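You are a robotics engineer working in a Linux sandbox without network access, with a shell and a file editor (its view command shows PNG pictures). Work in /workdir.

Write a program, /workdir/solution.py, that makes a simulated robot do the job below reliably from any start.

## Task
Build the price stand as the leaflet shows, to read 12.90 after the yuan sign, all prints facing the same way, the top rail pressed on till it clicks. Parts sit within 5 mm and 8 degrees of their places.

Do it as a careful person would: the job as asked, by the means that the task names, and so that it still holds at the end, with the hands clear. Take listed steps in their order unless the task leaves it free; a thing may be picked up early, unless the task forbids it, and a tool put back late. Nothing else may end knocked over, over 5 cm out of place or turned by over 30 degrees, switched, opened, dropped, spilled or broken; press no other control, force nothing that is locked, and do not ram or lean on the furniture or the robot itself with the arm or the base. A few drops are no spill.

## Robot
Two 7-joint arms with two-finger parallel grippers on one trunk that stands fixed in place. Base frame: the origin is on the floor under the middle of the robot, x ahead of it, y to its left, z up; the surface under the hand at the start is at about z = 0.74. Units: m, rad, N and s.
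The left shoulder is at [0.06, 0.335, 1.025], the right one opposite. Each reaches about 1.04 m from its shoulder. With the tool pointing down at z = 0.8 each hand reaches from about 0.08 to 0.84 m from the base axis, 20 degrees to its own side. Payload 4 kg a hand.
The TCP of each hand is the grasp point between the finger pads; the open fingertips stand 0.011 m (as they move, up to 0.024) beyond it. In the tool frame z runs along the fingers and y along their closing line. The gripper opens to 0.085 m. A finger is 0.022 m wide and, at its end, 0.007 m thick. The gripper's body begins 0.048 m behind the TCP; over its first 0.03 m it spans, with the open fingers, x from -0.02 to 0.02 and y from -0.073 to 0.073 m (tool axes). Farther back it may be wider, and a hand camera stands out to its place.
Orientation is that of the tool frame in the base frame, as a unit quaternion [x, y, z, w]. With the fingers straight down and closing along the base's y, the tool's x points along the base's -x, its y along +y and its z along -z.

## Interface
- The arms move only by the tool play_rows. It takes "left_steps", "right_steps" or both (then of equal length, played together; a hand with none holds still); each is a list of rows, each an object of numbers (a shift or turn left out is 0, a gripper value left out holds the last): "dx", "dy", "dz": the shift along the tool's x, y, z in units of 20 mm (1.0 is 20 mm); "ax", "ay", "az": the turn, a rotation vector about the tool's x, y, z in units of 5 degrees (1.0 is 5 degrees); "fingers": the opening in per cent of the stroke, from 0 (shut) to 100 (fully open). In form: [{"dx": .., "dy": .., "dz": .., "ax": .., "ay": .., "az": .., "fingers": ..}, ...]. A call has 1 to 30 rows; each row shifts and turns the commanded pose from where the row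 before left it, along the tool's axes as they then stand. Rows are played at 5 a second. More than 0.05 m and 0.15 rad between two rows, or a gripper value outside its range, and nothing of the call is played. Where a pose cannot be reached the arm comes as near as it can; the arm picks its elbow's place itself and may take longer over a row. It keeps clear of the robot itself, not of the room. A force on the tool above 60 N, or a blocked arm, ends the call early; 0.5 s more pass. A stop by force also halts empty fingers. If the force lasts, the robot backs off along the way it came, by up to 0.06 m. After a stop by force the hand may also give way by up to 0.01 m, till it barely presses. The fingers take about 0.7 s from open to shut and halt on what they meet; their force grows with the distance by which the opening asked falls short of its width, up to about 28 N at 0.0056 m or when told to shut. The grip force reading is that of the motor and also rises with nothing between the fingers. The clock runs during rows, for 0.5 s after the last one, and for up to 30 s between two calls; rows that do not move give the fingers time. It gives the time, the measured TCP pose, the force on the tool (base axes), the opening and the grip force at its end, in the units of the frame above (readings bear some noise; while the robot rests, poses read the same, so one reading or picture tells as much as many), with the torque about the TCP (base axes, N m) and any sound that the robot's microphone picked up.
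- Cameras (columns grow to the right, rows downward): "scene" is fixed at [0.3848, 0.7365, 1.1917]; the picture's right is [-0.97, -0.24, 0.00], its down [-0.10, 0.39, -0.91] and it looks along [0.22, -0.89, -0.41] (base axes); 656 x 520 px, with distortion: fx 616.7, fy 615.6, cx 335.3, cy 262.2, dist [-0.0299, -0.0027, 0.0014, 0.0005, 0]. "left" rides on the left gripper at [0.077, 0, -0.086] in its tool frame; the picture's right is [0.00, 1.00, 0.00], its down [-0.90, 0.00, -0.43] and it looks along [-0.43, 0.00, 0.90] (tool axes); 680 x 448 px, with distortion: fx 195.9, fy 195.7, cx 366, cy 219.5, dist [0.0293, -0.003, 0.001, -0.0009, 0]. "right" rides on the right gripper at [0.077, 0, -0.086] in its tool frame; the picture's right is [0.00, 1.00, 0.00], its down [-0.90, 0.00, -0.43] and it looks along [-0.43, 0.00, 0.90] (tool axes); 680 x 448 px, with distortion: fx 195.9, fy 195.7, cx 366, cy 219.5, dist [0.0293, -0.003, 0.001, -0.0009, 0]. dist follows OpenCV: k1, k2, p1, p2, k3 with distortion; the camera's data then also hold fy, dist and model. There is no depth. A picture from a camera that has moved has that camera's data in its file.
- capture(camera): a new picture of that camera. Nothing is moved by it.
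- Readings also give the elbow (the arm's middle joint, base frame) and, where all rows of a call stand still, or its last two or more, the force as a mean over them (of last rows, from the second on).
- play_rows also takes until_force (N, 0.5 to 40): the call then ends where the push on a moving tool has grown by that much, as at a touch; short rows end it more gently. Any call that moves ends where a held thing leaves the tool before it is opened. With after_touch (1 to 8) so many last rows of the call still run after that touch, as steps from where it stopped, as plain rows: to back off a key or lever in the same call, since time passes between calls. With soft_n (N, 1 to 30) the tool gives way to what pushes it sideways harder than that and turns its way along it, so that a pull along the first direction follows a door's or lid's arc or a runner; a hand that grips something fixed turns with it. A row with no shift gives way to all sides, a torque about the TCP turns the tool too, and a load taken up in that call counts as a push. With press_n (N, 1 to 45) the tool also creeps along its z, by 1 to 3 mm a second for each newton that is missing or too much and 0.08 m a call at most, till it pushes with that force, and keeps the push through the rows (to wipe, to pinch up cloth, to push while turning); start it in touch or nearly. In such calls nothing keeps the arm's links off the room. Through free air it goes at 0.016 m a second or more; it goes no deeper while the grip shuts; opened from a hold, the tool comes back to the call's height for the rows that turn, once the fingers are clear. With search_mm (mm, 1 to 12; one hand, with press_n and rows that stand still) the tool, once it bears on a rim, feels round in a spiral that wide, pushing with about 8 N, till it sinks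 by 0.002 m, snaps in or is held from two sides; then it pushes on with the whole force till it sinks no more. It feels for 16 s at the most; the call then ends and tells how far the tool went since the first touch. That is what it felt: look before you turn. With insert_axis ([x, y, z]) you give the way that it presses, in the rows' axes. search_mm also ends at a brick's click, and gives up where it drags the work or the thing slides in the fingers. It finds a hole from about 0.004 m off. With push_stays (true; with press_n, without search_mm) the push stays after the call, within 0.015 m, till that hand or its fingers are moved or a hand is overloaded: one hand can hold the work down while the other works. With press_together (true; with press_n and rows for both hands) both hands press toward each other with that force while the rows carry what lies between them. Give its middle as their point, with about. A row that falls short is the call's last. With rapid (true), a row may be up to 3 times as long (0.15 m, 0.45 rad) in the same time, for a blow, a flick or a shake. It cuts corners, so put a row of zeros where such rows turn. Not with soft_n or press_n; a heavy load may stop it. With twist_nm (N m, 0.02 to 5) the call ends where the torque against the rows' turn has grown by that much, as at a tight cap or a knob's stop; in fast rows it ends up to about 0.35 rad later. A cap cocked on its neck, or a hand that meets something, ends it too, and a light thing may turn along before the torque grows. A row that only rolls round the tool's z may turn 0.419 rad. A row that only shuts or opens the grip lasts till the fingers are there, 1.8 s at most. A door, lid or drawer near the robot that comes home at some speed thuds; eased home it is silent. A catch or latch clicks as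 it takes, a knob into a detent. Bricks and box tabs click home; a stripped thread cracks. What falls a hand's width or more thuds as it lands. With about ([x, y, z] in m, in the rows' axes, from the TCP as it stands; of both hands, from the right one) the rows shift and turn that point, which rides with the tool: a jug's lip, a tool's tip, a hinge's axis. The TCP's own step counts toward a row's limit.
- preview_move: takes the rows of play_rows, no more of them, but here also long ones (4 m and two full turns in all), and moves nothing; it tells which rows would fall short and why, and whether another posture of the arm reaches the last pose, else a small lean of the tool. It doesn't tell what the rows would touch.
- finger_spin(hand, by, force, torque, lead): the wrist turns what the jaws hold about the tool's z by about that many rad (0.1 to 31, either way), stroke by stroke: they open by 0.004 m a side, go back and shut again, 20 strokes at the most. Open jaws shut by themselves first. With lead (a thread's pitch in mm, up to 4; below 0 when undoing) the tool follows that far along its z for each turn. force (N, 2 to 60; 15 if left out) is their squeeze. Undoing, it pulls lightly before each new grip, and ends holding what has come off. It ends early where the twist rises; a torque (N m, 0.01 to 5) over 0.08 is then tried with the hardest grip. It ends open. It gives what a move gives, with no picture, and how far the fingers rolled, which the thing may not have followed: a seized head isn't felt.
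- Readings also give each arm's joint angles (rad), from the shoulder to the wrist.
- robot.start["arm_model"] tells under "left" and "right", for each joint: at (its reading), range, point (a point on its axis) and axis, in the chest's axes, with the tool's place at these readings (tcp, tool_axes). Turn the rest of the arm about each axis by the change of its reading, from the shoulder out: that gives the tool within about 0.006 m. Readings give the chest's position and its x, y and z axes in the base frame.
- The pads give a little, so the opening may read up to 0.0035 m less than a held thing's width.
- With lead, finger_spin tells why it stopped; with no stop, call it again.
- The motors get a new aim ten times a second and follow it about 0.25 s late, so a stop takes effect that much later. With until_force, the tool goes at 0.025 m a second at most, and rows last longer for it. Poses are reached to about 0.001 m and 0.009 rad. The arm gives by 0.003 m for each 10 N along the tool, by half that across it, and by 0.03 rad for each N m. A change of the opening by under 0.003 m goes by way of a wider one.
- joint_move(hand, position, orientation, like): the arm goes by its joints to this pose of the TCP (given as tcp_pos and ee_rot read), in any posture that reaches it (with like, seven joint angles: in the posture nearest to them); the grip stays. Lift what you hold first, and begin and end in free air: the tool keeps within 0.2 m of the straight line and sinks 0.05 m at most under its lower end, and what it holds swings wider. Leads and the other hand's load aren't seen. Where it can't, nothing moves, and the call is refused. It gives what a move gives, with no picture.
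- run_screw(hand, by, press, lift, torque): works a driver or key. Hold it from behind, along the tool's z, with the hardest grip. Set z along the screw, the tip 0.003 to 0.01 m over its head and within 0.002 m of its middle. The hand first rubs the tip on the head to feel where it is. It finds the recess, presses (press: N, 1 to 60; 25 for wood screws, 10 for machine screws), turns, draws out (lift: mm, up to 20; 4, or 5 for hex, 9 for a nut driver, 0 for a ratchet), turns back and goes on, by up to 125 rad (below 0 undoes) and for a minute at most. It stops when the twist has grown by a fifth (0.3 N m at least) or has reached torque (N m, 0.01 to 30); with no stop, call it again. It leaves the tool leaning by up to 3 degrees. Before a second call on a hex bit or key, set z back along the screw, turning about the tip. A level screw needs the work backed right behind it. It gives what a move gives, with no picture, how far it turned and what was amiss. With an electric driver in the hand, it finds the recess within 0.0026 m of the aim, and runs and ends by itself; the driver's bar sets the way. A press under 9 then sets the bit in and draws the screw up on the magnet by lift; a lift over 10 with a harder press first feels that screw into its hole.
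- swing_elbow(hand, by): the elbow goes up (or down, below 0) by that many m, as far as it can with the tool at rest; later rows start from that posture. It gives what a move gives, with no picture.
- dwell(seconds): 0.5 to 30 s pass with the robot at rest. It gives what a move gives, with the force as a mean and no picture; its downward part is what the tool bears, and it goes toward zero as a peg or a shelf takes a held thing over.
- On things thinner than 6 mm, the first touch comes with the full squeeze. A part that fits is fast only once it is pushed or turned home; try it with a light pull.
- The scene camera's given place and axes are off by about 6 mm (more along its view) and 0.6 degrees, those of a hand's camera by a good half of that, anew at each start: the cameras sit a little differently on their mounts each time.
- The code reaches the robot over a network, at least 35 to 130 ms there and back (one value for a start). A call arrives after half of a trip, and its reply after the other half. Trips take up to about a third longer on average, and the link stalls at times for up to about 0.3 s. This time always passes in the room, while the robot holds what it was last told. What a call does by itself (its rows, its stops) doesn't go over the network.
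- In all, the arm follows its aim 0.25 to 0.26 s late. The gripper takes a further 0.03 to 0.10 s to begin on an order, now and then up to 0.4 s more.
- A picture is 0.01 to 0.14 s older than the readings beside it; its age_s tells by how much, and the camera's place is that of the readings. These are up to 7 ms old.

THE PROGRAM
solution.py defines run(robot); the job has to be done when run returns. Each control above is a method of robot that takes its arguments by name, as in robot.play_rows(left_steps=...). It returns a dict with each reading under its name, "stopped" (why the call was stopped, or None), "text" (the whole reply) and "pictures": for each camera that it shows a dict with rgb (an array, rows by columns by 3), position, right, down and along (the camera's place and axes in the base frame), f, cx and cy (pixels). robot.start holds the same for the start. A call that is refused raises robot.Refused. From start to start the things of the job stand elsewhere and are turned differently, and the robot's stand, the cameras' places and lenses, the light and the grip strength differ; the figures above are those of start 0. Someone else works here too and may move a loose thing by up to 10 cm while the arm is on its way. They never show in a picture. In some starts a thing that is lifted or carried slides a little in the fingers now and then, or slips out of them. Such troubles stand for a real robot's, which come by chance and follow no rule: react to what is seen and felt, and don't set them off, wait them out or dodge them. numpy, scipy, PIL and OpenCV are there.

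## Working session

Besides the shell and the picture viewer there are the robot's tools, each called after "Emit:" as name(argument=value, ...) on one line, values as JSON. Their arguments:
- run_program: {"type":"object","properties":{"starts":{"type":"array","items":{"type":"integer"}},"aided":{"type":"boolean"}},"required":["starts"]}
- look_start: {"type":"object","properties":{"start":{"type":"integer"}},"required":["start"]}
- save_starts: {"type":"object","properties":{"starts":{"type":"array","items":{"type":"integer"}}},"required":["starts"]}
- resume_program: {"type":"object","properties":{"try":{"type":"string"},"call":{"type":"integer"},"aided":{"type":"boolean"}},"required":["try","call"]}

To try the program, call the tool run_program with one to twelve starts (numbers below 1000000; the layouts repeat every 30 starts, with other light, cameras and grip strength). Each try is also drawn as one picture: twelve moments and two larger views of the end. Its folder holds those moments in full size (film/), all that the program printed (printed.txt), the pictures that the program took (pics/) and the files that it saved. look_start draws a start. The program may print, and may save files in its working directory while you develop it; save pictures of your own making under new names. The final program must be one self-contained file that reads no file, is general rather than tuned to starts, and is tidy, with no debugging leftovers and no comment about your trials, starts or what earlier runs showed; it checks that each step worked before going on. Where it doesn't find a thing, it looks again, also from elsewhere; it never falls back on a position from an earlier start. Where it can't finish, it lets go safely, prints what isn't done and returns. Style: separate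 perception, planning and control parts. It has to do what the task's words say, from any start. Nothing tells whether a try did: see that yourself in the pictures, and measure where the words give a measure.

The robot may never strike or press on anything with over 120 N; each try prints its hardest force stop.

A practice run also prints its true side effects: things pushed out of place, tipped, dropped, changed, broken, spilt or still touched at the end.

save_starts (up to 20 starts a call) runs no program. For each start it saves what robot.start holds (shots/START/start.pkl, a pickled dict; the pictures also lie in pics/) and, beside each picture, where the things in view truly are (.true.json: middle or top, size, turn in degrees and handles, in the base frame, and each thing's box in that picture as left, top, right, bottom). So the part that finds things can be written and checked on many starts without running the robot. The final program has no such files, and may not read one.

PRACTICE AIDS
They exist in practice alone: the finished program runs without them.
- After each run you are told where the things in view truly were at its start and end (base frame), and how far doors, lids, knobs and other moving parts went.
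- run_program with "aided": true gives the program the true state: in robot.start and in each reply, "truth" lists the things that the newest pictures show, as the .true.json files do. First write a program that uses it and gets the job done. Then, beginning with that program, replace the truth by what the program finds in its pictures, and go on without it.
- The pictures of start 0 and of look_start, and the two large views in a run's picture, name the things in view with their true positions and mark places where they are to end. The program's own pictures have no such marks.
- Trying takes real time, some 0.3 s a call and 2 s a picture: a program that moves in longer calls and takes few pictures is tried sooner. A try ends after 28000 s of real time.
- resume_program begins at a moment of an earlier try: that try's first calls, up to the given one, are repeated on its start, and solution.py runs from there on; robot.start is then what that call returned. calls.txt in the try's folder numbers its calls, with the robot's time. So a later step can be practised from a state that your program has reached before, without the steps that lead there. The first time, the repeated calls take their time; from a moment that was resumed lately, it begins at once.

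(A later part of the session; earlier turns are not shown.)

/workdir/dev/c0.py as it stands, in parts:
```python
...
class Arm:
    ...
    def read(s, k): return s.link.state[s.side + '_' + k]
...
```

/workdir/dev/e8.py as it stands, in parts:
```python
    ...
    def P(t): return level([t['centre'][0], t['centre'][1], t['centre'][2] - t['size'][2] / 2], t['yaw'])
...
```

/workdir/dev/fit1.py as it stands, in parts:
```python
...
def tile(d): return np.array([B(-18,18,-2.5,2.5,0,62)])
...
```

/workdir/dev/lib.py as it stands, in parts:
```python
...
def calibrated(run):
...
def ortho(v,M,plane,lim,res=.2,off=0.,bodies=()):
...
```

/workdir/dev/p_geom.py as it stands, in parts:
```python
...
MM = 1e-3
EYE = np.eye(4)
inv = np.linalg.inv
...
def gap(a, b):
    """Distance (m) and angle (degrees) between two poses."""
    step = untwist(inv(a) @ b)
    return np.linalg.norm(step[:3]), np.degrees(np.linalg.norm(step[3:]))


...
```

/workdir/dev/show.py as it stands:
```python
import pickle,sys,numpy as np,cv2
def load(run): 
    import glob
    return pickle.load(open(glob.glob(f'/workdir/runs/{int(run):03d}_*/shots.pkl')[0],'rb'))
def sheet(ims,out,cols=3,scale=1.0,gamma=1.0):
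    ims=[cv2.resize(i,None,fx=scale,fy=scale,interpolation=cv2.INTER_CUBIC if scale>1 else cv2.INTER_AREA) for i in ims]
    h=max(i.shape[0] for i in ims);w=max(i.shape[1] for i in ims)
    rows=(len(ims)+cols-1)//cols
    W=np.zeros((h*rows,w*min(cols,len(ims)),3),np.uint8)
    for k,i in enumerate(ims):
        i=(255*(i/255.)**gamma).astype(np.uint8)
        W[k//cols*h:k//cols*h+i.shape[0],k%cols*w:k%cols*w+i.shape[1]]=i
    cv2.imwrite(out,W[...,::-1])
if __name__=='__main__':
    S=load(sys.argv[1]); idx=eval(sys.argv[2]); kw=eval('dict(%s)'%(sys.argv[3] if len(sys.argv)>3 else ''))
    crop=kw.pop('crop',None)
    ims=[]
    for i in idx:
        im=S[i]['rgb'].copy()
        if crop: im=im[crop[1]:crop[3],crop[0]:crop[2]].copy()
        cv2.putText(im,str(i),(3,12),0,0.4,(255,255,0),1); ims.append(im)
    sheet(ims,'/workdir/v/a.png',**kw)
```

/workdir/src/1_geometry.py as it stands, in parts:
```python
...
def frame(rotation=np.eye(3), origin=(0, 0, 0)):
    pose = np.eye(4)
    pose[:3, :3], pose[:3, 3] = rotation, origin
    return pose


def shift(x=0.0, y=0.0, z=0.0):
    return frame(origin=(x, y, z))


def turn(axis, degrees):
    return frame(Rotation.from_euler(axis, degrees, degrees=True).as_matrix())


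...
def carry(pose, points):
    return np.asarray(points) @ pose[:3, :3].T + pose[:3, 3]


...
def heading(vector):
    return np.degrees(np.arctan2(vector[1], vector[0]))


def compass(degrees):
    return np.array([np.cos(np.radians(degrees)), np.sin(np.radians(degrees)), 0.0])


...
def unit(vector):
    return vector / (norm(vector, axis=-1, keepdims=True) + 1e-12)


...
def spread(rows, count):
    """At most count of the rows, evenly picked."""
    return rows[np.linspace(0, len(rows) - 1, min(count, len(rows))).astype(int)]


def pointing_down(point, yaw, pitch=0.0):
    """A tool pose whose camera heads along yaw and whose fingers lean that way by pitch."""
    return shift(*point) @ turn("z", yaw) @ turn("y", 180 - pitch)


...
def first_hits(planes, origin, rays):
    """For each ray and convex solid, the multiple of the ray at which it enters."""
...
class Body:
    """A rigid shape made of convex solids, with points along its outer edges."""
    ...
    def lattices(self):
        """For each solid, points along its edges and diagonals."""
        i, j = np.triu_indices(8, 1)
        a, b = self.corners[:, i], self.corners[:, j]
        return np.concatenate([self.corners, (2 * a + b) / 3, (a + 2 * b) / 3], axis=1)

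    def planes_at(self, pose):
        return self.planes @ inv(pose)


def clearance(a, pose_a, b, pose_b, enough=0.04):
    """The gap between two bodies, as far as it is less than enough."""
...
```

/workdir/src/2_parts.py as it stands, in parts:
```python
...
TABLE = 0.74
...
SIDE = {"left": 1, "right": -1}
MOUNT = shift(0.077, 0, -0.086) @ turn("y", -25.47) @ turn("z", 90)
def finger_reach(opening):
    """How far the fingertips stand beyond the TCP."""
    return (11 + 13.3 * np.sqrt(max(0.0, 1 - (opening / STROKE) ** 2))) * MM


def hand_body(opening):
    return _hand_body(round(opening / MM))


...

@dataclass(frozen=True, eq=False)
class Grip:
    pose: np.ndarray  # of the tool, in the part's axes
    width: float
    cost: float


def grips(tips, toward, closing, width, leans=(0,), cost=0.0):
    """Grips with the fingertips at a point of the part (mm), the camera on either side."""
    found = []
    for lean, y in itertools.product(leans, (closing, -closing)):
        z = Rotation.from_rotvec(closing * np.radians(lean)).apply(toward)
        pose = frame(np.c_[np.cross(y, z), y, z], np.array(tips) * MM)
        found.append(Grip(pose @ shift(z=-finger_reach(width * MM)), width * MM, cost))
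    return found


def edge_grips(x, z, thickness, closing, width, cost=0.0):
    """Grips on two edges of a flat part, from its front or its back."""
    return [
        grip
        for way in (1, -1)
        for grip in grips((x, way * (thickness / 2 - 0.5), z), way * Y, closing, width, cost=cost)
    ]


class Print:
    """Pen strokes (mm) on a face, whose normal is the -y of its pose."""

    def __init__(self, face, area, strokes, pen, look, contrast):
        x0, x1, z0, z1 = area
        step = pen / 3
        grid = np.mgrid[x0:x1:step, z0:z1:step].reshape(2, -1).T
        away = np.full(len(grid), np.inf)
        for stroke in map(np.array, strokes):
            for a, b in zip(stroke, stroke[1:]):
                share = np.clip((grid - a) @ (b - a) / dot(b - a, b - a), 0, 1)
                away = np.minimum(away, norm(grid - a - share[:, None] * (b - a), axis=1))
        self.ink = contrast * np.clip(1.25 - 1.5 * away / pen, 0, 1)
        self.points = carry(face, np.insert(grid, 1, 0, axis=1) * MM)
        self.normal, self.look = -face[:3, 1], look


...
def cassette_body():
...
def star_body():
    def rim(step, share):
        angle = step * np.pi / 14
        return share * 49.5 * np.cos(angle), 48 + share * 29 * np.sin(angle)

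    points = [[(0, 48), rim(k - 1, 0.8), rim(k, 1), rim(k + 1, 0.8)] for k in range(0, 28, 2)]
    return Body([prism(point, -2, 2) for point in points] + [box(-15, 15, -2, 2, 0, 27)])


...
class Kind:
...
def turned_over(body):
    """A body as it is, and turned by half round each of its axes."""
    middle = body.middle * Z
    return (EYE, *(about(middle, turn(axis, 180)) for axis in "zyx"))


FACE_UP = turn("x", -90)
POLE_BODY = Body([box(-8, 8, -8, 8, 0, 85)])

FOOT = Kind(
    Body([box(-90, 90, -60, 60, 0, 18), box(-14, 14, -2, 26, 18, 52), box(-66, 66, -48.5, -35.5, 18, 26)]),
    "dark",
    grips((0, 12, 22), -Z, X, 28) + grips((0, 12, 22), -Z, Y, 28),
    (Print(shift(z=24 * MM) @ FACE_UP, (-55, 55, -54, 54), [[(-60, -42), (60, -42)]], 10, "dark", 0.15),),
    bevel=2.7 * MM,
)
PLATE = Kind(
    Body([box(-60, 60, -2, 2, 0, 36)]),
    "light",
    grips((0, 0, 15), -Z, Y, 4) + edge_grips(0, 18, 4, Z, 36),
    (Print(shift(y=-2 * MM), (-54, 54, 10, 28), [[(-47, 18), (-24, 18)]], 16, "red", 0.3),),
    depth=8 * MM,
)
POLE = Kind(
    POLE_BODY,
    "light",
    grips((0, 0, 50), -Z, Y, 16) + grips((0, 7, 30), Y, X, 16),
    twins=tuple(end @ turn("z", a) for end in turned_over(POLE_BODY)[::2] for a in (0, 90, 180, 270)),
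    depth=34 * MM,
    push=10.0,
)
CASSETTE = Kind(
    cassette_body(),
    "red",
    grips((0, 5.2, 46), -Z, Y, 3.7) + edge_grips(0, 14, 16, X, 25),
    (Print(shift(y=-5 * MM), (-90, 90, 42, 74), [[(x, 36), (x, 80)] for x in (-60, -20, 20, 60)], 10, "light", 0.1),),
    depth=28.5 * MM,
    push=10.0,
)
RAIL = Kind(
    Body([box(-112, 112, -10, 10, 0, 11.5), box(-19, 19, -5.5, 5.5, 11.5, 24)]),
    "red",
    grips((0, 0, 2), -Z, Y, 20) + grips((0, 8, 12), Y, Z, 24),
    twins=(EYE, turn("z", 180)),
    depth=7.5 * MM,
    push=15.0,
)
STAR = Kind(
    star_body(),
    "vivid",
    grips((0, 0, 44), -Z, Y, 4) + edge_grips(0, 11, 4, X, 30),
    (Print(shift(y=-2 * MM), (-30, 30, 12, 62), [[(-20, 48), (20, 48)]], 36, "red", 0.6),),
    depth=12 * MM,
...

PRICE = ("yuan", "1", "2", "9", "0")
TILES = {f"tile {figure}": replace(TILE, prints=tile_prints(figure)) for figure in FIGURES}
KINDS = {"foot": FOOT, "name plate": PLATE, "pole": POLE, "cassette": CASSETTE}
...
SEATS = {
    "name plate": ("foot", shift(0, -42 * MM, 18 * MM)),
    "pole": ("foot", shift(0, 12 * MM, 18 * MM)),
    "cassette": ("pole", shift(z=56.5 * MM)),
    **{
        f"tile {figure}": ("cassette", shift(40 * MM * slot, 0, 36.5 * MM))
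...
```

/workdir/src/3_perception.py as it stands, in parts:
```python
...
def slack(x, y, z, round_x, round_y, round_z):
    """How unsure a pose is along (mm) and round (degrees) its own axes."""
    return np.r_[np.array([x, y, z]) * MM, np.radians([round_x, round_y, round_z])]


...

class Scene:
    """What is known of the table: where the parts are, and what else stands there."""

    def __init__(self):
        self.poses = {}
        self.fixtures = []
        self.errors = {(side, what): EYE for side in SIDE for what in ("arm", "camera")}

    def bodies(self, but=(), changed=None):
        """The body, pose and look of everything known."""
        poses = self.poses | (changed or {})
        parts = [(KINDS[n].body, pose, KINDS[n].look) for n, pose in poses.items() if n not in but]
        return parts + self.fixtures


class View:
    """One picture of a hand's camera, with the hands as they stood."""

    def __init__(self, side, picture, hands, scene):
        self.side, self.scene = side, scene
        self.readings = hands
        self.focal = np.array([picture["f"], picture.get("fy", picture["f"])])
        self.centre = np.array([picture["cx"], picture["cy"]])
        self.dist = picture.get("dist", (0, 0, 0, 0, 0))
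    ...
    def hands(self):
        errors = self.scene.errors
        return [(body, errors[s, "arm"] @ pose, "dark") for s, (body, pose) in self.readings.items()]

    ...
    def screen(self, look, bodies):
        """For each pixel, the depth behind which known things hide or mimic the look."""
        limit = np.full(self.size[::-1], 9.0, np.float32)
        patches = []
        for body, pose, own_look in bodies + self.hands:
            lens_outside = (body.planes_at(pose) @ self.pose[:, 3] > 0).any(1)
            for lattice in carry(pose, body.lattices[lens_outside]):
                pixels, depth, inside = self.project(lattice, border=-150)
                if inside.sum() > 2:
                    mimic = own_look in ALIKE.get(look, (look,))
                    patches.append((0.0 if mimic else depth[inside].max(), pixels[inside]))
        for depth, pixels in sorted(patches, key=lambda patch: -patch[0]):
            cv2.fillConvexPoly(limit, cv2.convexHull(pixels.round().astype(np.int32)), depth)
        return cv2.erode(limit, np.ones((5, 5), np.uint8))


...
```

```bash
cd /workdir; cat > dev/t3.py <<'E'
exec(open('/workdir/dev/lib.py').read())
S,scene,V=calibrated('131'); P=scene.poses
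ims=[ortho(V[i],P['star'],'xz',(-55,55,-5,85),.25,-2,[STAR.body,HOLDERS['star']]) for i in (8,9,12)]
ims+=[ortho(V[i],P['pole'],'xz',(-55,55,-5,95),.25,-8,[POLE.body,HOLDERS['pole']]) for i in (1,14,17)]
ims+=[ortho(V[i],P['name plate'],'xz',(-20,90,-10,80),.25,-2,[PLATE.body,HOLDERS['name plate']]) for i in (1,14)]
ims+=[ortho(V[i],P['tile 5'],'xz',(-55,55,-10,80),.25,-2.5,[TILE.body,HOLDERS['tile 5']]) for i in (8,)]
for run,i,up in (('131',39,1),('147',39,-1),('141',42,1)):
    S,scene,V=calibrated(run); scene.poses={}; t=[t for t in S[i]['truth'] if t['name']=='sale star'][0]
    p=shift(*t['centre'])@turn('z',t['yaw'])@turn('x',-90*up)@shift(z=-.038)
    p=fit(scene,V[i:i+2],{'star':(p,slack(3,.1,3,.1,2,.1))})['star']
    ims.append(ortho(V[i],p,'xz',(-55,55,-5,85),.25,-2*up,[STAR.body]))
sheet(ims,'v/a.png',cols=3,gamma=.7)
E
python3 dev/t3.py
```

```text
(no output)
```

View /workdir/v/a.png

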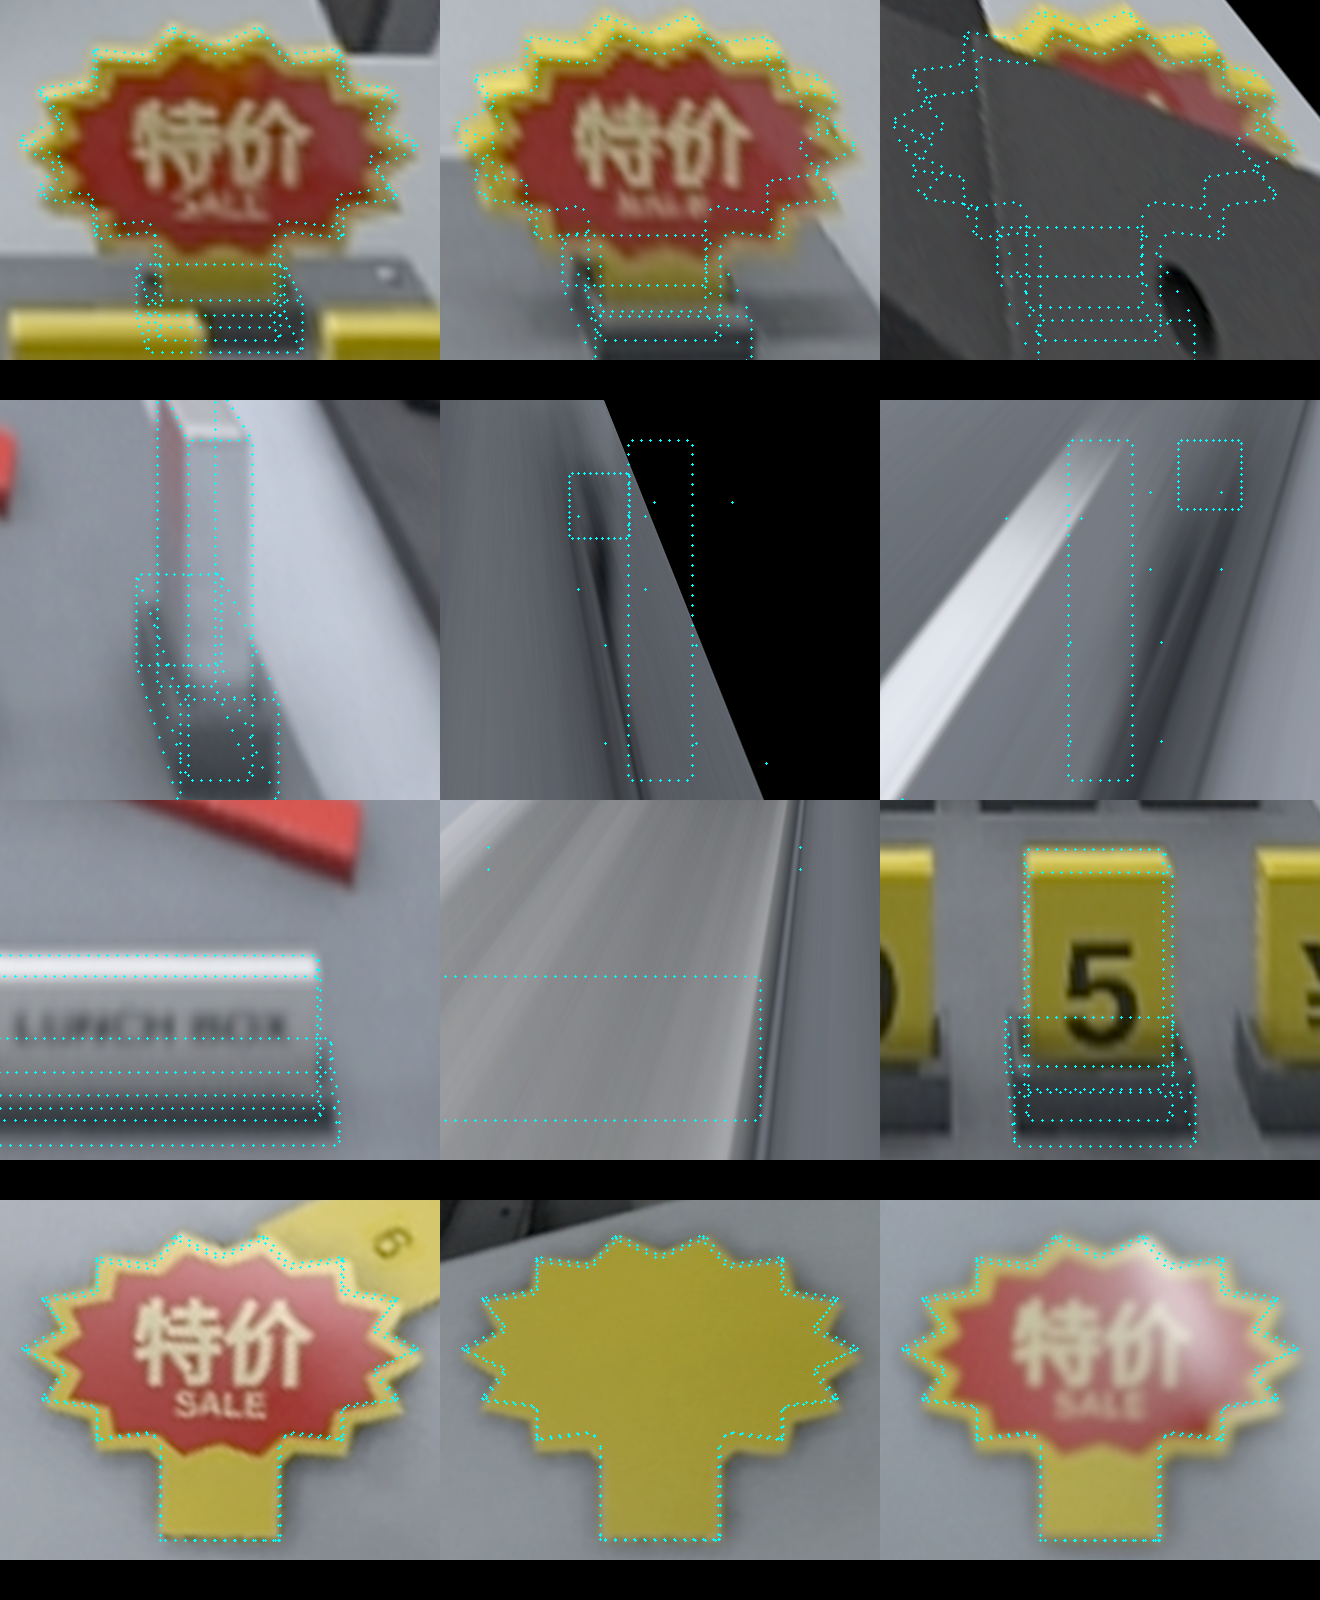

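```bash
cd /workdir; python3 - <<'E'
import pickle,numpy as np
print({tuple(np.round(pickle.load(open(f'shots/{k}/start.pkl','rb'))['chest position'],3)) for k in range(30)})
s=pickle.load(open('shots/0/start.pkl','rb')); print(s.keys(), s['pictures']['left'].keys())
print([ (k,np.round(pickle.load(open(f'shots/{k}/start.pkl','rb'))['right_joint angles'],1).tolist()) for k in range(30) if pickle.load(open(f'shots/{k}/start.pkl','rb'))['right_joint angles'][6]<0])
print([ (k,np.round(pickle.load(open(f'shots/{k}/start.pkl','rb'))['left_joint angles'],1).tolist()) for k in range(30) if pickle.load(open(f'shots/{k}/start.pkl','rb'))['left_joint angles'][6]<0])
A=np.array([pickle.load(open(f'shots/{k}/start.pkl','rb'))[h+'_tcp_pos'] for k in range(30) for h in('left','right')]).reshape(30,2,3); print(A.min(0),A.max(0))
E
grep -h '!' runs/014_start65/log.txt | head -20; grep -h 'left the\|blocked' runs/01*/log.txt | cut -c1-200 | head -5; tail -22 runs/014_start65/log.txt | cut -c1-150
```

```text
{(np.float64(-0.0), np.float64(0.0), np.float64(1.025))}
dict_keys(['stopped', 'text', 'clock', 'left_tcp_pos', 'left_ee_rot', 'left_wrist_force', 'left_wrist_torque', 'left_gripper_width', 'left_finger_force', 'left_joint angles', 'left_elbow', 'right_tcp_pos', 'right_ee_rot', 'right_wrist_force', 'right_wrist_torque', 'right_gripper_width', 'right_finger_force', 'right_joint angles', 'right_elbow', 'chest position', 'chest axes', 'pictures', 'arm_model']) dict_keys(['position', 'right', 'down', 'along', 'f', 'cx', 'cy', 'fy', 'dist', 'model', 'age_s', 'rgb'])
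[(13, [0.5, 0.6, 0.9, 1.4, -0.5, 1.4, -2.7])]
[]
[[ 0.4116  0.1148  0.9894]
 [ 0.4129 -0.3176  0.9843]] [[ 0.5235  0.2604  1.0893]
 [ 0.5651 -0.148   1.083 ]]
     ! 21.8 left [0.5564, -0.0346, 0.7852] 0.0285 ['stopped in row 2 (left hand): the arm was blocked; the commanded pose is now the measured one']
     ! 47.5 left [0.4541, -0.0456, 0.8277] 0.0 ['stopped in row 5 (left hand): the held thing left the tool; the commanded pose is now the measured one']
     ! 150.2 left [0.4487, 0.013, 0.8017] 0.0038 ['the left tool went since the first touch: [-0.0011, 0.0002, -0.0004]']
     ! 419.1 left [0.4507, -0.0422, 0.9307] 0.0197 ['heard: snap']
     ! 21.8 left [0.4451, 0.0132, 0.7897] 0.0 ['stopped in row 6 (left hand): the held thing left the tool; the commanded pose is now the measured one']
     ! 20.4 left [0.4867, -0.0006, 0.7908] 0.0 ['stopped in row 11 (left hand): the held thing left the tool; the commanded pose is now the measured one']
     ! 20.7 left [0.4783, 0.0065, 0.797] 0.0 ['stopped in row 14 (left hand): the held thing left the tool; the commanded pose is now the measured one']
     ! 40.3 left [0.4589, 0.012, 0.8027] 0.0001 ['stopped in row 19 (left hand): the held thing left the tool; the commanded pose is now the measured one']
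     ! 64.0 left [0.4596, 0.0096, 0.8065] 0.0003 ['stopped in row 27 (left hand): the held thing left the tool; the commanded pose is now the measured one']
     first -3.6 short 0.0 [0.7, 0.0, 4.0]
figure nine tile 337.1 23.2 grip (array([-0. , -0.1, 41.7]), 0, 0, 0.0048)
     338.6 lifted (array([ 0.5,  0.2, 41.4]), 0, 0, 0.0048)
     347.2 hover (array([ 0.4,  0.2, 41.5]), 0, 0, 0.0048) foot [0.45, -0.03, 0.766]
     first -5.2 short 1.2 [-1.0, 0.5, 4.9]
figure nought tile 366.8 24.0 grip (array([ 0.5, -0.4, 37.8]), 0, 0, 0.0048)
     368.2 lifted (array([ 0.6,  0.3, 37.9]), 0, 0, 0.0048)
     374.9 hover (array([ 0.1, -0. , 37.6]), 0, 0, 0.0048) foot [0.45, -0.03, 0.766]
     first -4.0 short -2.9 [-1.5, 0.5, 1.3]
   watch right [-0.325, 0.775, -0.14, 2.014, -1.155, 1.152, 2.733] [0.3355, -0.4294, 1.3269]
top rail 404.6 25.2 grip (array([ 0.1, -0.4, 12.7]), 0, 180, 0.0202)
     406.1 lifted (array([ 0.2, -0.4, 12.9]), 0, 180, 0.0202)
     414.7 hover (array([ 0.6, -0.3, 12.6]), 0, 180, 0.0202) foot [0.45, -0.03, 0.766]
     ! 419.1 left [0.4507, -0.0422, 0.9307] 0.0197 ['heard: snap']
     first -3.4 short -1.3 [0.2, 0.5, 13.3]
      elbow left [0.2841, 0.546, 1.3082] [0.2676, 0.4526, 1.3686] [0.0004 0.1933]
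      elbow left [0.3287, 0.4917, 1.3094] [0.3324, 0.3673, 1.342] [0.0009 0.2555]
   watch left [-0.117, 0.714, -0.077, 2.051, -1.318, 1.134, 2.714] [0.3324, 0.3673, 1.342]
sale star 445.3 22.2 grip (array([-1.7, -0.3, 38.7]), 0, 0, 0.004)
     446.8 lifted (array([-1.4,  0.4, 38.1]), 0, 0, 0.0034)
     456.5 hover (array([-1.6,  0.1, 39. ]), 0, 0, 0.0041) foot [0.45, -0.03, 0.766]
     first -4.3 short -1.3 [0.6, -0.6, 4.3]
```

```bash
cd /workdir; python3 - <<'E'
p='/workdir/src/2_parts.py'; s=open(p).read()
s=s.replace('share * 49.5 * np.cos(angle), 48 + share * 29 * np.sin(angle)','share * 50 * np.cos(angle), 46 + share * 31 * np.sin(angle)')
s=s.replace('[(0, 48), rim(k - 1, 0.8), rim(k, 1), rim(k + 1, 0.8)]','[(0, 46), rim(k - 1, 0.82), rim(k, 1), rim(k + 1, 0.82)]').replace('[[(-20, 48), (20, 48)]]','[[(-20, 46), (20, 46)]]')
a=s.index('def grips('); b=s.index('class Print:')
s=s[:a]+'''def grips(tips, toward, closing, width, lean=0, cost=0.0):
    """The two grips with the fingertips at a point of the part (mm), which differ in the
    camera's side. The fingers point toward a direction, leant round the closing axis."""
    z = Rotation.from_rotvec(closing * np.radians(lean)).apply(toward)
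    back = shift(z=-finger_reach(width * MM))
    poses = [frame(np.c_[np.cross(y, z), y, z], np.array(tips) * MM) for y in (closing, -closing)]
    return [Grip(pose @ back, width * MM, cost) for pose in poses]


def edge_grips(x, z, thickness, closing, width):
    """Grips on two edges of a flat part, from its front and from its back."""
    tips = [(way, (x, way * (thickness / 2 - 0.7), z)) for way in (1, -1)]
    return [grip for way, point in tips for grip in grips(point, way * Y, closing, width)]


'''+s[b:]
a=s.index('FOOT = Kind('); b=s.index('PRICE = (')
s=s[:a]+'''FOOT = Kind(
    body=Body(
        [
            box(-90, 90, -60, 60, 0, 18),
            box(-14, 14, -2, 26, 18, 52),
            box(-66, 66, -48.5, -35.5, 18, 26),
        ]
    ),
    look="dark",
    grips=[
        grip
        for closing, lean in itertools.product((X, Y), (0, 15, -15, 30, -30))
        for grip in grips((0, 12, 23 + abs(lean) / 6), -Z, closing, 28, lean, abs(lean) / 30)
    ],
    prints=(
        Print(
            shift(z=24 * MM) @ FACE_UP,
            (-55, 55, -54, 54),
            [[(-60, -42), (60, -42)]],
            pen=10,
            look="dark",
            contrast=0.15,
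        ),
    ),
    bevel=2.7 * MM,
)
PLATE = Kind(
    body=Body([box(-60, 60, -2, 2, 0, 36)]),
    look="light",
    grips=grips((0, 0, 15), -Z, Y, 4) + edge_grips(42, 18, 4, Z, 36) + edge_grips(-42, 18, 4, Z, 36),
    prints=(Print(shift(y=-2 * MM), (-54, 54, 10, 28), [[(-47, 18), (-24, 18)]], 16, "red", 0.3),),
    depth=8 * MM,
)
POLE = Kind(
    body=POLE_BODY,
    look="light",
    grips=grips((0, 0, 50), -Z, Y, 16) + grips((0, -1, 58), -Z, X, 16, lean=45, cost=1),
    twins=tuple(
        end @ turn("z", angle) for end in turned_over(POLE_BODY)[::2] for angle in (0, 90, 180, 270)
    ),
    depth=34 * MM,
    push=10.0,
)
CASSETTE = Kind(
    body=cassette_body(),
    look="red",
    grips=grips((0, 5.2, 46), -Z, Y, 3.7)
    + grips((0, -9, 42), -Z, X, 50, lean=15, cost=1)
    + grips((0, -8, 45), -Z, X, 50, lean=25, cost=1.5)
    + grips((0, 1.5, 52), Y, X, 50)
    + edge_grips(0, 15, 18, X, 25),
    prints=(
        Print(
            shift(y=-5 * MM),
            (-90, 90, 42, 74),
            [[(x, 36), (x, 80)] for x in (-60, -20, 20, 60)],
            pen=10,
            look="light",
            contrast=0.1,
        ),
    ),
    depth=28.5 * MM,
    push=10.0,
)
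RAIL = Kind(
    body=Body([box(-112, 112, -10, 10, 0, 11.5), box(-19, 19, -5.5, 5.5, 11.5, 24)]),
    look="red",
    grips=grips((0, 0, 2), -Z, Y, 20)
    + grips((0, 1, 17), -Z, X, 38, lean=25, cost=1)
    + grips((0, 1, 20), -Z, X, 38, lean=45, cost=1.5)
    + grips((42, 9, 5.7), Y, Z, 11.5),
    twins=(EYE, turn("z", 180)),
    depth=7.5 * MM,
    push=15.0,
)
STAR = Kind(
    body=star_body(),
    look="vivid",
    grips=grips((0, 0, 44), -Z, Y, 4) + edge_grips(0, 8, 4, X, 30),
    prints=(Print(shift(y=-2 * MM), (-30, 30, 12, 62), [[(-20, 46), (20, 46)]], 36, "red", 0.6),),
    depth=12 * MM,
)
TILE = Kind(
    body=Body([box(-18, 18, -2.5, 2.5, 0, 62)]),
    look="yellow",
    grips=grips((0, 0, 45), -Z, Y, 5) + edge_grips(0, 31, 5, X, 36),
    depth=42 * MM,
)

'''+s[b:]
s+='''def bench_fixtures(cassette, tiles):
    """The racks and what else stands round them, from where the cassette and tiles stand."""
    bench = shift(*cassette[:2, 3], TABLE)
    places = np.array([carry(inv(bench), tile[:3, 3]) for tile in tiles]) / MM
    (near, right, _), (far, left, _) = places.min(0), places.max(0)
    shapes = {
        "left rack": [box(-216, 31, -114, 111, -5, 6)],
        "right rack": [box(near - 27, far + 28, right - 46, left + 33, -5, 6)],
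        "peg": [box(-8, 8, -8, 8, 0, 34)],
        "neighbours": [box(-200, 400, 180, 700, -5, 6), box(-190, 400, 195, 700, 0, 100)],
        "wall": [box(-700, 500, -1000, -835, -5, 900)],
        "leaflet": [box(35 + 23 * k, 300, -560, 100, -5, 45 + 45 * k) for k in range(6)],
    }
    return {name: (Body(solids, spacing=10 * MM), bench) for name, solids in shapes.items()}


'''
open(p,'w').write(s)

p='/workdir/src/3_perception.py'; s=open(p).read()
a=s.index('class Scene:'); b=s.index('class View:')
s=s[:a]+'''@dataclass
class Hand:
    side: str
    pose: np.ndarray
    opening: float
    load: str = None
    grip: Grip = None


class Scene:
    """What is known: where the parts and hands are, and what else stands on the table."""

    def __init__(self):
        self.poses = {}
        self.seated = []
        self.fixtures = {}
        self.hands = {}
        self.errors = {(side, what): EYE for side in SIDE for what in ("arm", "camera")}

    def bodies(self, but=(), changed=None):
        """The body, pose and look of the parts and fixtures."""
        poses = self.poses | (changed or {})
        parts = [(KINDS[n].body, pose, KINDS[n].look) for n, pose in poses.items() if n not in but]
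        return parts + [(*fixture, None) for n, fixture in self.fixtures.items() if n not in but]

    def seat(self, name):
        """Where a part is to end."""
        if name == "foot":
            return self.poses[name]
        taker, place = SEATS[name]
        return (self.poses[taker] if taker in self.seated else self.seat(taker)) @ place

    def move(self, name, pose):
        """Sets a part's pose; what is seated on it goes along."""
        for other in self.seated:
            if other in SEATS and SEATS[other][0] == name:
                self.move(other, pose @ inv(self.poses[name]) @ self.poses[other])
        self.poses[name] = pose


'''+s[b:]
s=s.replace('''            for lattice in carry(pose, body.lattices[lens_outside]):''','''            for lattice in carry(pose, body.lattices[lens_outside]) if own_look else ():''')
open(p,'w').write(s)
E
cat > src/4_planning.py <<'E'
# ======================================================================================
# Planning
#
# Chooses grips, viewpoints, routes and free places from the scene alone; moves nothing.
# ======================================================================================

SHOULDER = np.array([0.06, 0.335, 1.025])
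UPPER_ARM, FOREARM, WRIST_TO_TCP = 0.4208, 0.3143, 0.3095
APPROACH = 45 * MM  # from how far back a hand comes in to a grip
HOVER = 15 * MM  # how high a part first hangs over the mouth of its seat


def posture(side, poses):
    """For tool poses with the elbow up: the wrist's distance, its bend and its roll."""
    wrist = poses[..., :3, 3] - WRIST_TO_TCP * poses[..., :3, 2] - SHOULDER * [1, SIDE[side], 1]
    distance = norm(wrist, axis=-1)
    ahead, hinge = unit(wrist), unit(np.cross(Z, wrist))
    along = np.minimum((UPPER_ARM**2 - FOREARM**2 + distance**2) / (2 * distance), UPPER_ARM)
    rise = np.sqrt(UPPER_ARM**2 - along**2)[..., None] * np.cross(ahead, hinge)
    axis = np.cross(unit(wrist - along[..., None] * ahead - rise), poses[..., :3, 2])
    bend = np.arctan2(norm(axis, axis=-1), dot(unit(wrist - along[..., None] * ahead - rise), poses[..., :3, 2]))
    bend = np.where(dot(unit(axis), hinge) > -0.2, bend, -bend)
    roll = np.arctan2(-SIDE[side] * dot(axis, poses[..., :3, 0]), -dot(axis, poses[..., :3, 1]))
    return distance, np.degrees(bend), np.degrees(roll)


def strain(side, poses):
    """A cost for tool poses that grows toward the arm's limits and is infinite beyond."""
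    distance, bend, roll = posture(side, np.asarray(poses))
    shares = np.array(
        [
            (distance - 0.68) / 0.047,
            (0.36 - distance) / 0.06,
            (bend - 100) / 13,
            (45 - bend) / 20,
            (abs(roll) - 125) / 35,
        ]
    ).clip(0)
    return np.where(shares.max(0) > 1, np.inf, (shares**2).sum(0))


def coordinates(poses):
    """Tool poses as place, lean from straight down (2 numbers) and yaw."""
    z = poses[..., :3, 2]
    lean = unit(np.cross(-Z, z)) * np.arccos(np.clip(-z[..., 2:], -1, 1))
    upright = Rotation.from_rotvec(-lean).as_matrix() @ poses[..., :3, :3]
    yaw = np.arctan2(-upright[..., 1, :1], -upright[..., 0, :1])
    return np.concatenate([poses[..., :3, 3], lean[..., :2], yaw], -1)


def poses_at(values):
    """The inverse of coordinates, for rows of them."""
    lean = Rotation.from_rotvec(np.pad(values[:, 3:5], [(0, 0), (0, 1)]))
    turns = lean * Rotation.from_rotvec(values[:, 5:] * Z) * Rotation.from_rotvec(np.pi * Y)
    poses = np.tile(EYE, (len(values), 1, 1))
    poses[:, :3, :3], poses[:, :3, 3] = turns.as_matrix(), values[:, :3]
    return poses


def attitudes(leans):
    """Tool poses at the origin, with these leans toward all sides and with all yaws."""
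    rounds = range(0, 360, 30)
    rows = [
        (0, 0, 0, *lean * compass(way)[:2], yaw)
        for lean in leans
        for way in (rounds if lean else [0])
        for yaw in rounds
    ]
    return poses_at(np.radians(rows))


def lean_of(pose):
    return np.degrees(np.arccos(np.clip(-pose[..., 2, 2], -1, 1)))


def other_side(side):
    return "right" if side == "left" else "left"


def hand_bodies(hand, pose):
    """The bodies that move with a hand, were it at this pose."""
    bodies = [(hand_body(hand.opening), pose)]
    return bodies + [(KINDS[hand.load].body, pose @ inv(hand.grip.pose))] if hand.load else bodies


def room(bodies, others):
    """The least gap between two lists of bodies with their poses."""
    return min((clearance(*a[:2], *b[:2]) for a in bodies for b in others), default=0.04)


def apart_from_other_hand(scene, hand, poses):
    other = scene.hands[other_side(hand.side)]
    bodies = hand_bodies(other, other.pose)
    return all(room(hand_bodies(hand, pose), bodies) > 0.025 for pose in poses)


class Relief:
    """The heights of all that stands on the table, widened by a margin."""

    CORNER, CELL, SIZE = np.array([0.0, -1.0]), 5 * MM, np.array([260, 400])

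    def __init__(self, bodies, floor=TABLE):
        heights = np.full(self.SIZE[::-1], floor, np.float32)
        solids = [corners for body, pose, _ in bodies for corners in carry(pose, body.corners)]
        for corners in sorted(solids, key=lambda corners: corners[:, 2].max()):
            top = max(corners[:, 2].max(), floor)
            cv2.fillConvexPoly(heights, cv2.convexHull(self._cells(corners)), top)
        self.heights = cv2.dilate(heights, cv2.getStructuringElement(cv2.MORPH_ELLIPSE, (7, 7)))

    def _cells(self, points):
        cells = ((points[..., :2] - self.CORNER) / self.CELL).round().astype(np.int32)
        return cells.clip(0, self.SIZE - 1).astype(np.int32)

    def lowest(self, hand, poses):
        """The heights below which the hand's TCP may not go at these poses."""
        heights = np.zeros(len(poses))
        for (body, pose), margin in zip(hand_bodies(hand, EYE), (12 * MM, 20 * MM)):
            points = carry(pose, spread(body.points, 450))
            offsets = points @ poses[:, :3, :3].transpose(0, 2, 1)
            cells = self._cells(offsets + poses[:, None, :3, 3])
            needed = self.heights[cells[..., 1], cells[..., 0]] - offsets[..., 2]
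            heights = np.maximum(heights, needed.max(1) + margin)
        return heights


def arch(heights):
    """The lowest concave line over a row of heights."""
    corners = [0]
    while corners[-1] < len(heights) - 1:
        rest = heights[corners[-1] + 1 :] - heights[corners[-1]]
        corners.append(corners[-1] + 1 + (rest / np.arange(1, len(rest) + 1)).argmax())
    return np.interp(np.arange(len(heights)), corners, heights[corners])


def tracks(start, goal):
    """Ways between two coordinates: straight or bowed toward the robot, turning either way
    round, early, late or all along."""
    middle = (start[:3] + goal[:3]) / 2
    bows = [middle, middle - 0.12 * X, start[:3] - 0.15 * X, goal[:3] - 0.15 * X]
    swing = (goal[5] - start[5] + np.pi) % (2 * np.pi) - np.pi
    for bow, yaw in itertools.product(bows, (swing, swing - np.copysign(2 * np.pi, swing))):
        change = np.r_[goal[3:5] - start[3:5], yaw]
        length = 2 * max(norm(bow - start[:3]), norm(goal[:3] - bow))
        angle = norm(change[:2]) + abs(yaw)
        for begin, end in ((0, 1), (0, 0.6), (0.4, 1)):
            count = int(max(length / 0.018, angle / 0.068 / (end - begin))) + 2
            t = np.linspace(0, 1, count)[:, None]
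            places = (1 - t) ** 2 * start[:3] + 2 * t * (1 - t) * bow + t**2 * goal[:3]
            yield np.c_[places, start[3:] + change * np.clip((t - begin) / (end - begin), 0, 1)]


def route(scene, hand, roll, goal, floor=TABLE):
    """A low, free way for a hand whose wrist has this roll, from over its place to over the
    goal, as a row of poses; None if there is none."""
    relief = Relief(scene.bodies(but=[hand.load]), floor)
    ends = np.array([hand.pose, goal])
    far, bends, _ = posture(hand.side, ends)
    options = []
    for track in tracks(*coordinates(ends)):
        poses = poses_at(track)
        heights = relief.lowest(hand, poses)
        heights[[0, -1]] = np.maximum(heights[[0, -1]], ends[:, 2, 3])
        poses[:, 2, 3] = arch(heights)
        distance, bend, rolls = posture(hand.side, poses)
        rolls = np.unwrap(rolls, period=360)
        rolls += 360 * round((roll - rolls[0]) / 360)
        if (
            0.29 < distance.min() <= distance.max() < max(0.732, far.max() + MM)
            and min(20, bends.min() - 1) < bend.min() <= bend.max() < max(115, bends.max() + 1)
            and abs(rolls).max() < max(168, abs(rolls[0]) + 2)
        ):
            options.append((len(poses) / 10 + 30 * poses[:, 2, 3].mean(), poses))
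    options.sort(key=lambda option: option[0])
    for _, poses in options[:4]:
        if apart_from_other_hand(scene, hand, [*poses[:0:-3], goal]):
            return poses
    return None


def park_pose(side):
    return pointing_down((0.36, 0.33 * SIDE[side], 1.0), 90 * SIDE[side])


def survey_poses(side, second_round):
    """Where a hand goes to see its half of the table from several sides."""
    first = [(0.50, 0.20, 0.95, 15, 30), (0.63, 0.17, 0.95, 15, 20), (0.60, 0.12, 0.95, 90, 0)]
    first += [(0.52, 0.20, 0.95, 180, -10), (0.47, 0.08, 0.95, 90, -25)]
    second = [(0.40, 0.15, 0.97, 15, 25), (0.62, 0.28, 0.95, 60, 20), (0.40, 0.30, 0.97, 120, 0)]
    way = SIDE[side]
    stops = second if second_round else first
    return [pointing_down((x, y * way, z), yaw * way, pitch) for x, y, z, yaw, pitch in stops]


def viewpoints(scene, hand, target, distance, merit, but=(), floor=TABLE):
    """Poses from which a hand's camera sees a point, the best first. merit rates them by the
    directions from the point to the camera, and by the poses themselves."""
    poses = attitudes((0, 20, 40, 55, 70))
    sight = unit(np.array([0, -0.25, 1]))
    poses[:, :3, 3] = target - poses[:, :3, :3] @ carry(MOUNT, distance * sight)
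    ways = -(poses @ MOUNT)[:, :3, :3] @ sight
    roll = posture(hand.side, poses)[2] - posture(hand.side, hand.pose)[2]
    effort = abs(roll) / 200 + 2 * norm(poses[:, :3, 3] - hand.pose[:3, 3], axis=1)
    costs = strain(hand.side, poses) + effort + lean_of(poses) / 100 - merit(ways, poses)
    costs[Relief(scene.bodies(), floor).lowest(hand, poses) + 0.01 > poses[:, 2, 3]] = np.inf
    for body, pose, _ in scene.bodies(but=but):
        costs += 1.5 * (first_hits(body.planes_at(pose), target, ways).min(1) < distance)
    return [poses[k] for k in np.argsort(costs)[:12] if np.isfinite(costs[k])]


def fresh_angle(views, target):
    """A merit for viewpoints: about half-way up, and across the views that there are."""
    taken = [unit(view.pose[:3, 3] - target) for view in views]

    def merit(ways, _):
        nearest = np.max([ways @ way for way in taken], axis=0, initial=0.5) if taken else 0
        return -6 * nearest - 12 * (ways[:, 2] - 0.75) ** 2

    return merit


def beside_stand(side, target):
    """A merit for viewpoints: low, on the hand's own side, and clear of the other's work."""

    def merit(ways, poses):
        out = np.minimum(*[norm((p[:, :3, 3] - target)[:, :2], axis=1) for p in (poses, poses @ MOUNT)])
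        return 4 * ways[:, 1] * SIDE[side] - 12 * (ways[:, 2] - 0.5) ** 2 - 100 * (0.225 - out).clip(0)

    return merit


def seat_options(scene, side, name, grip):
    """The cost and the part's pose for each way to seat it with a grip, the best first."""
    kind, options = KINDS[name], []
    for twin in kind.twins:
        seat = scene.seat(name) @ twin
        tool = seat @ grip.pose
        cost = strain(side, [tool, shift(z=kind.depth + HOVER) @ tool]).max()
        if lean_of(tool) < 50 and np.isfinite(cost):
            options.append((cost, seat))
    return sorted(options, key=lambda option: option[0])


def takeovers(name, grip):
    """The grips in which the other hand can take over a part held in this one, each with the
    turn of the part to which it refers."""
    kind, giver = KINDS[name], (hand_body(grip.width + 8 * MM), grip.pose)
    for twin, other in itertools.product(kind.twins, kind.grips):
        if lean_of(other.pose) < 1 and abs(dot((twin @ other.pose)[:3, 2], grip.pose[:3, 2])) < 0.5:
            if room([giver], [(hand_body(other.width + 16 * MM), twin @ other.pose)]) > 2 * MM:
                yield twin, other


@dataclass
class Grasp:
    side: str
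    twin: np.ndarray
    grip: Grip
    opening: float


def grasps(scene, name, extra=lambda side, tool: 0.0):
    """Yields the free ways to take hold of a part, those that lead on best first."""
    kind, options = KINDS[name], []
    for side, twin, grip in itertools.product(SIDE, kind.twins, kind.grips):
        tool = scene.poses[name] @ twin @ grip.pose
        if lean_of(tool) > 55:
            continue
        cost = strain(side, [tool, shift(z=0.03) @ tool]).max() + grip.cost + extra(side, tool)
        cost += lean_of(tool) / 60 - 4 * SIDE[side] * (tool[1, 3] - scene.poses["foot"][1, 3])
        if name in SEATS:
            seats = seat_options(scene, side, name, grip)
            roll = [posture(side, s @ grip.pose)[2] - posture(side, tool)[2] for _, s in seats]
            cost += min((c + abs(r) / 200 for (c, _), r in zip(seats, roll)), default=6.0)
        if np.isfinite(cost):
            options.append((cost, side, twin, grip, tool))
    others = scene.bodies(but=[name])
    for _, side, twin, grip, tool in sorted(options, key=lambda option: option[0]):
        leads_on = name not in SEATS or seat_options(scene, side, name, grip)
        if not leads_on and not any(takeovers(name, grip)):
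            continue
        for spare in (20 * MM, 12 * MM, 7 * MM):
            body = hand_body(grip.width + spare)
            path = [(body, tool @ shift(z=-back)) for back in np.linspace(2 * MM, APPROACH, 4)]
            lowest = carry(path[0][1], body.corners)[..., 2].min()
            if lowest > TABLE - 2 * MM and room(path, others) > -0.5 * MM:
                yield Grasp(side, twin, grip, grip.width + spare)
                break


def meetings(scene, hand):
    """Yields poses for a hand at which the other can take its load over, with the grasp."""
    taker, options = other_side(hand.side), []
    middle = carry(inv(hand.grip.pose), KINDS[hand.load].body.middle)
    spots = list(itertools.product((0.38, 0.46, 0.54, 0.62), (-0.2, -0.1, 0, 0.1, 0.2), (0.86, 0.92)))
    turns = attitudes((35, 45, 55)) @ shift(*-middle)
    poses = np.concatenate([shift(*spot) @ turns for spot in spots])
    for twin, grip in takeovers(hand.load, hand.grip):
        seats = seat_options(scene, taker, hand.load, grip)
        theirs = poses @ inv(hand.grip.pose) @ twin @ grip.pose
        width = SIDE[hand.side] * (theirs[:, 1, 2] - poses[:, 1, 2])
        costs = strain(hand.side, poses) + strain(taker, theirs) - 3 * width + 8 * poses[:, 2, 3]
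        costs += strain(taker, theirs @ shift(z=-APPROACH)) + (seats[0][0] if seats else 9.0)
        costs += 2 * norm(poses[:, :3, 3] - hand.pose[:3, 3], axis=1)
        grasp = Grasp(taker, twin, grip, grip.width + 16 * MM)
        options += [(costs[k], poses[k], theirs[k], grasp) for k in np.argsort(costs)[:400]]
    relief = Relief(scene.bodies(but=[hand.load]))
    for cost, pose, theirs, grasp in sorted(options, key=lambda option: option[0]):
        pairs = ((hand, pose), (Hand(taker, theirs, grasp.opening), theirs))
        if np.isfinite(cost) and all(relief.lowest(h, p[None])[0] + 0.01 < p[2, 3] for h, p in pairs):
            yield pose, grasp


def building_site(scene):
    """Where the foot is to stand: before the gap between the racks, within easy reach."""
    (left, bench), (right, _) = scene.fixtures["left rack"], scene.fixtures["right rack"]
    mouth = carry(bench, (left.low[0], (left.low[1] + right.high[1]) / 2, 0))
    return np.array([min(mouth[0] - 0.08, 0.47), mouth[1]])


def stand_zone(foot):
    """The room that the finished stand and the hands at work on it take up."""
    return Body([box(-120, 120, -70, 70, 0, 20), box(-160, 160, -55, 80, 60, 260)], 10 * MM), foot


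def free_places(scene, name, zones):
    """Yields upright poses on the open table for a part, the handiest first."""
    kind, now = KINDS[name], scene.poses[name]
    grid = itertools.product(np.arange(0.36, 0.6, 0.03), np.arange(-0.4, 0.45, 0.03), (-30, 0, 30))
    poses = [shift(x, y, TABLE) @ turn("z", heading(now[:3, 0]) + a) for x, y, a in grid]
    others = scene.bodies(but=[name]) + zones
    for pose in sorted(poses, key=lambda pose: sum(gap(now, pose) * np.array([1, 0.002]))):
        tool = pose @ kind.grips[0].pose
        if room([(kind.body, pose)], others) > 0.02 and room([(hand_body(0.05), tool)], others) > 0.02:
            yield pose


E
```

```text
(no output)
```

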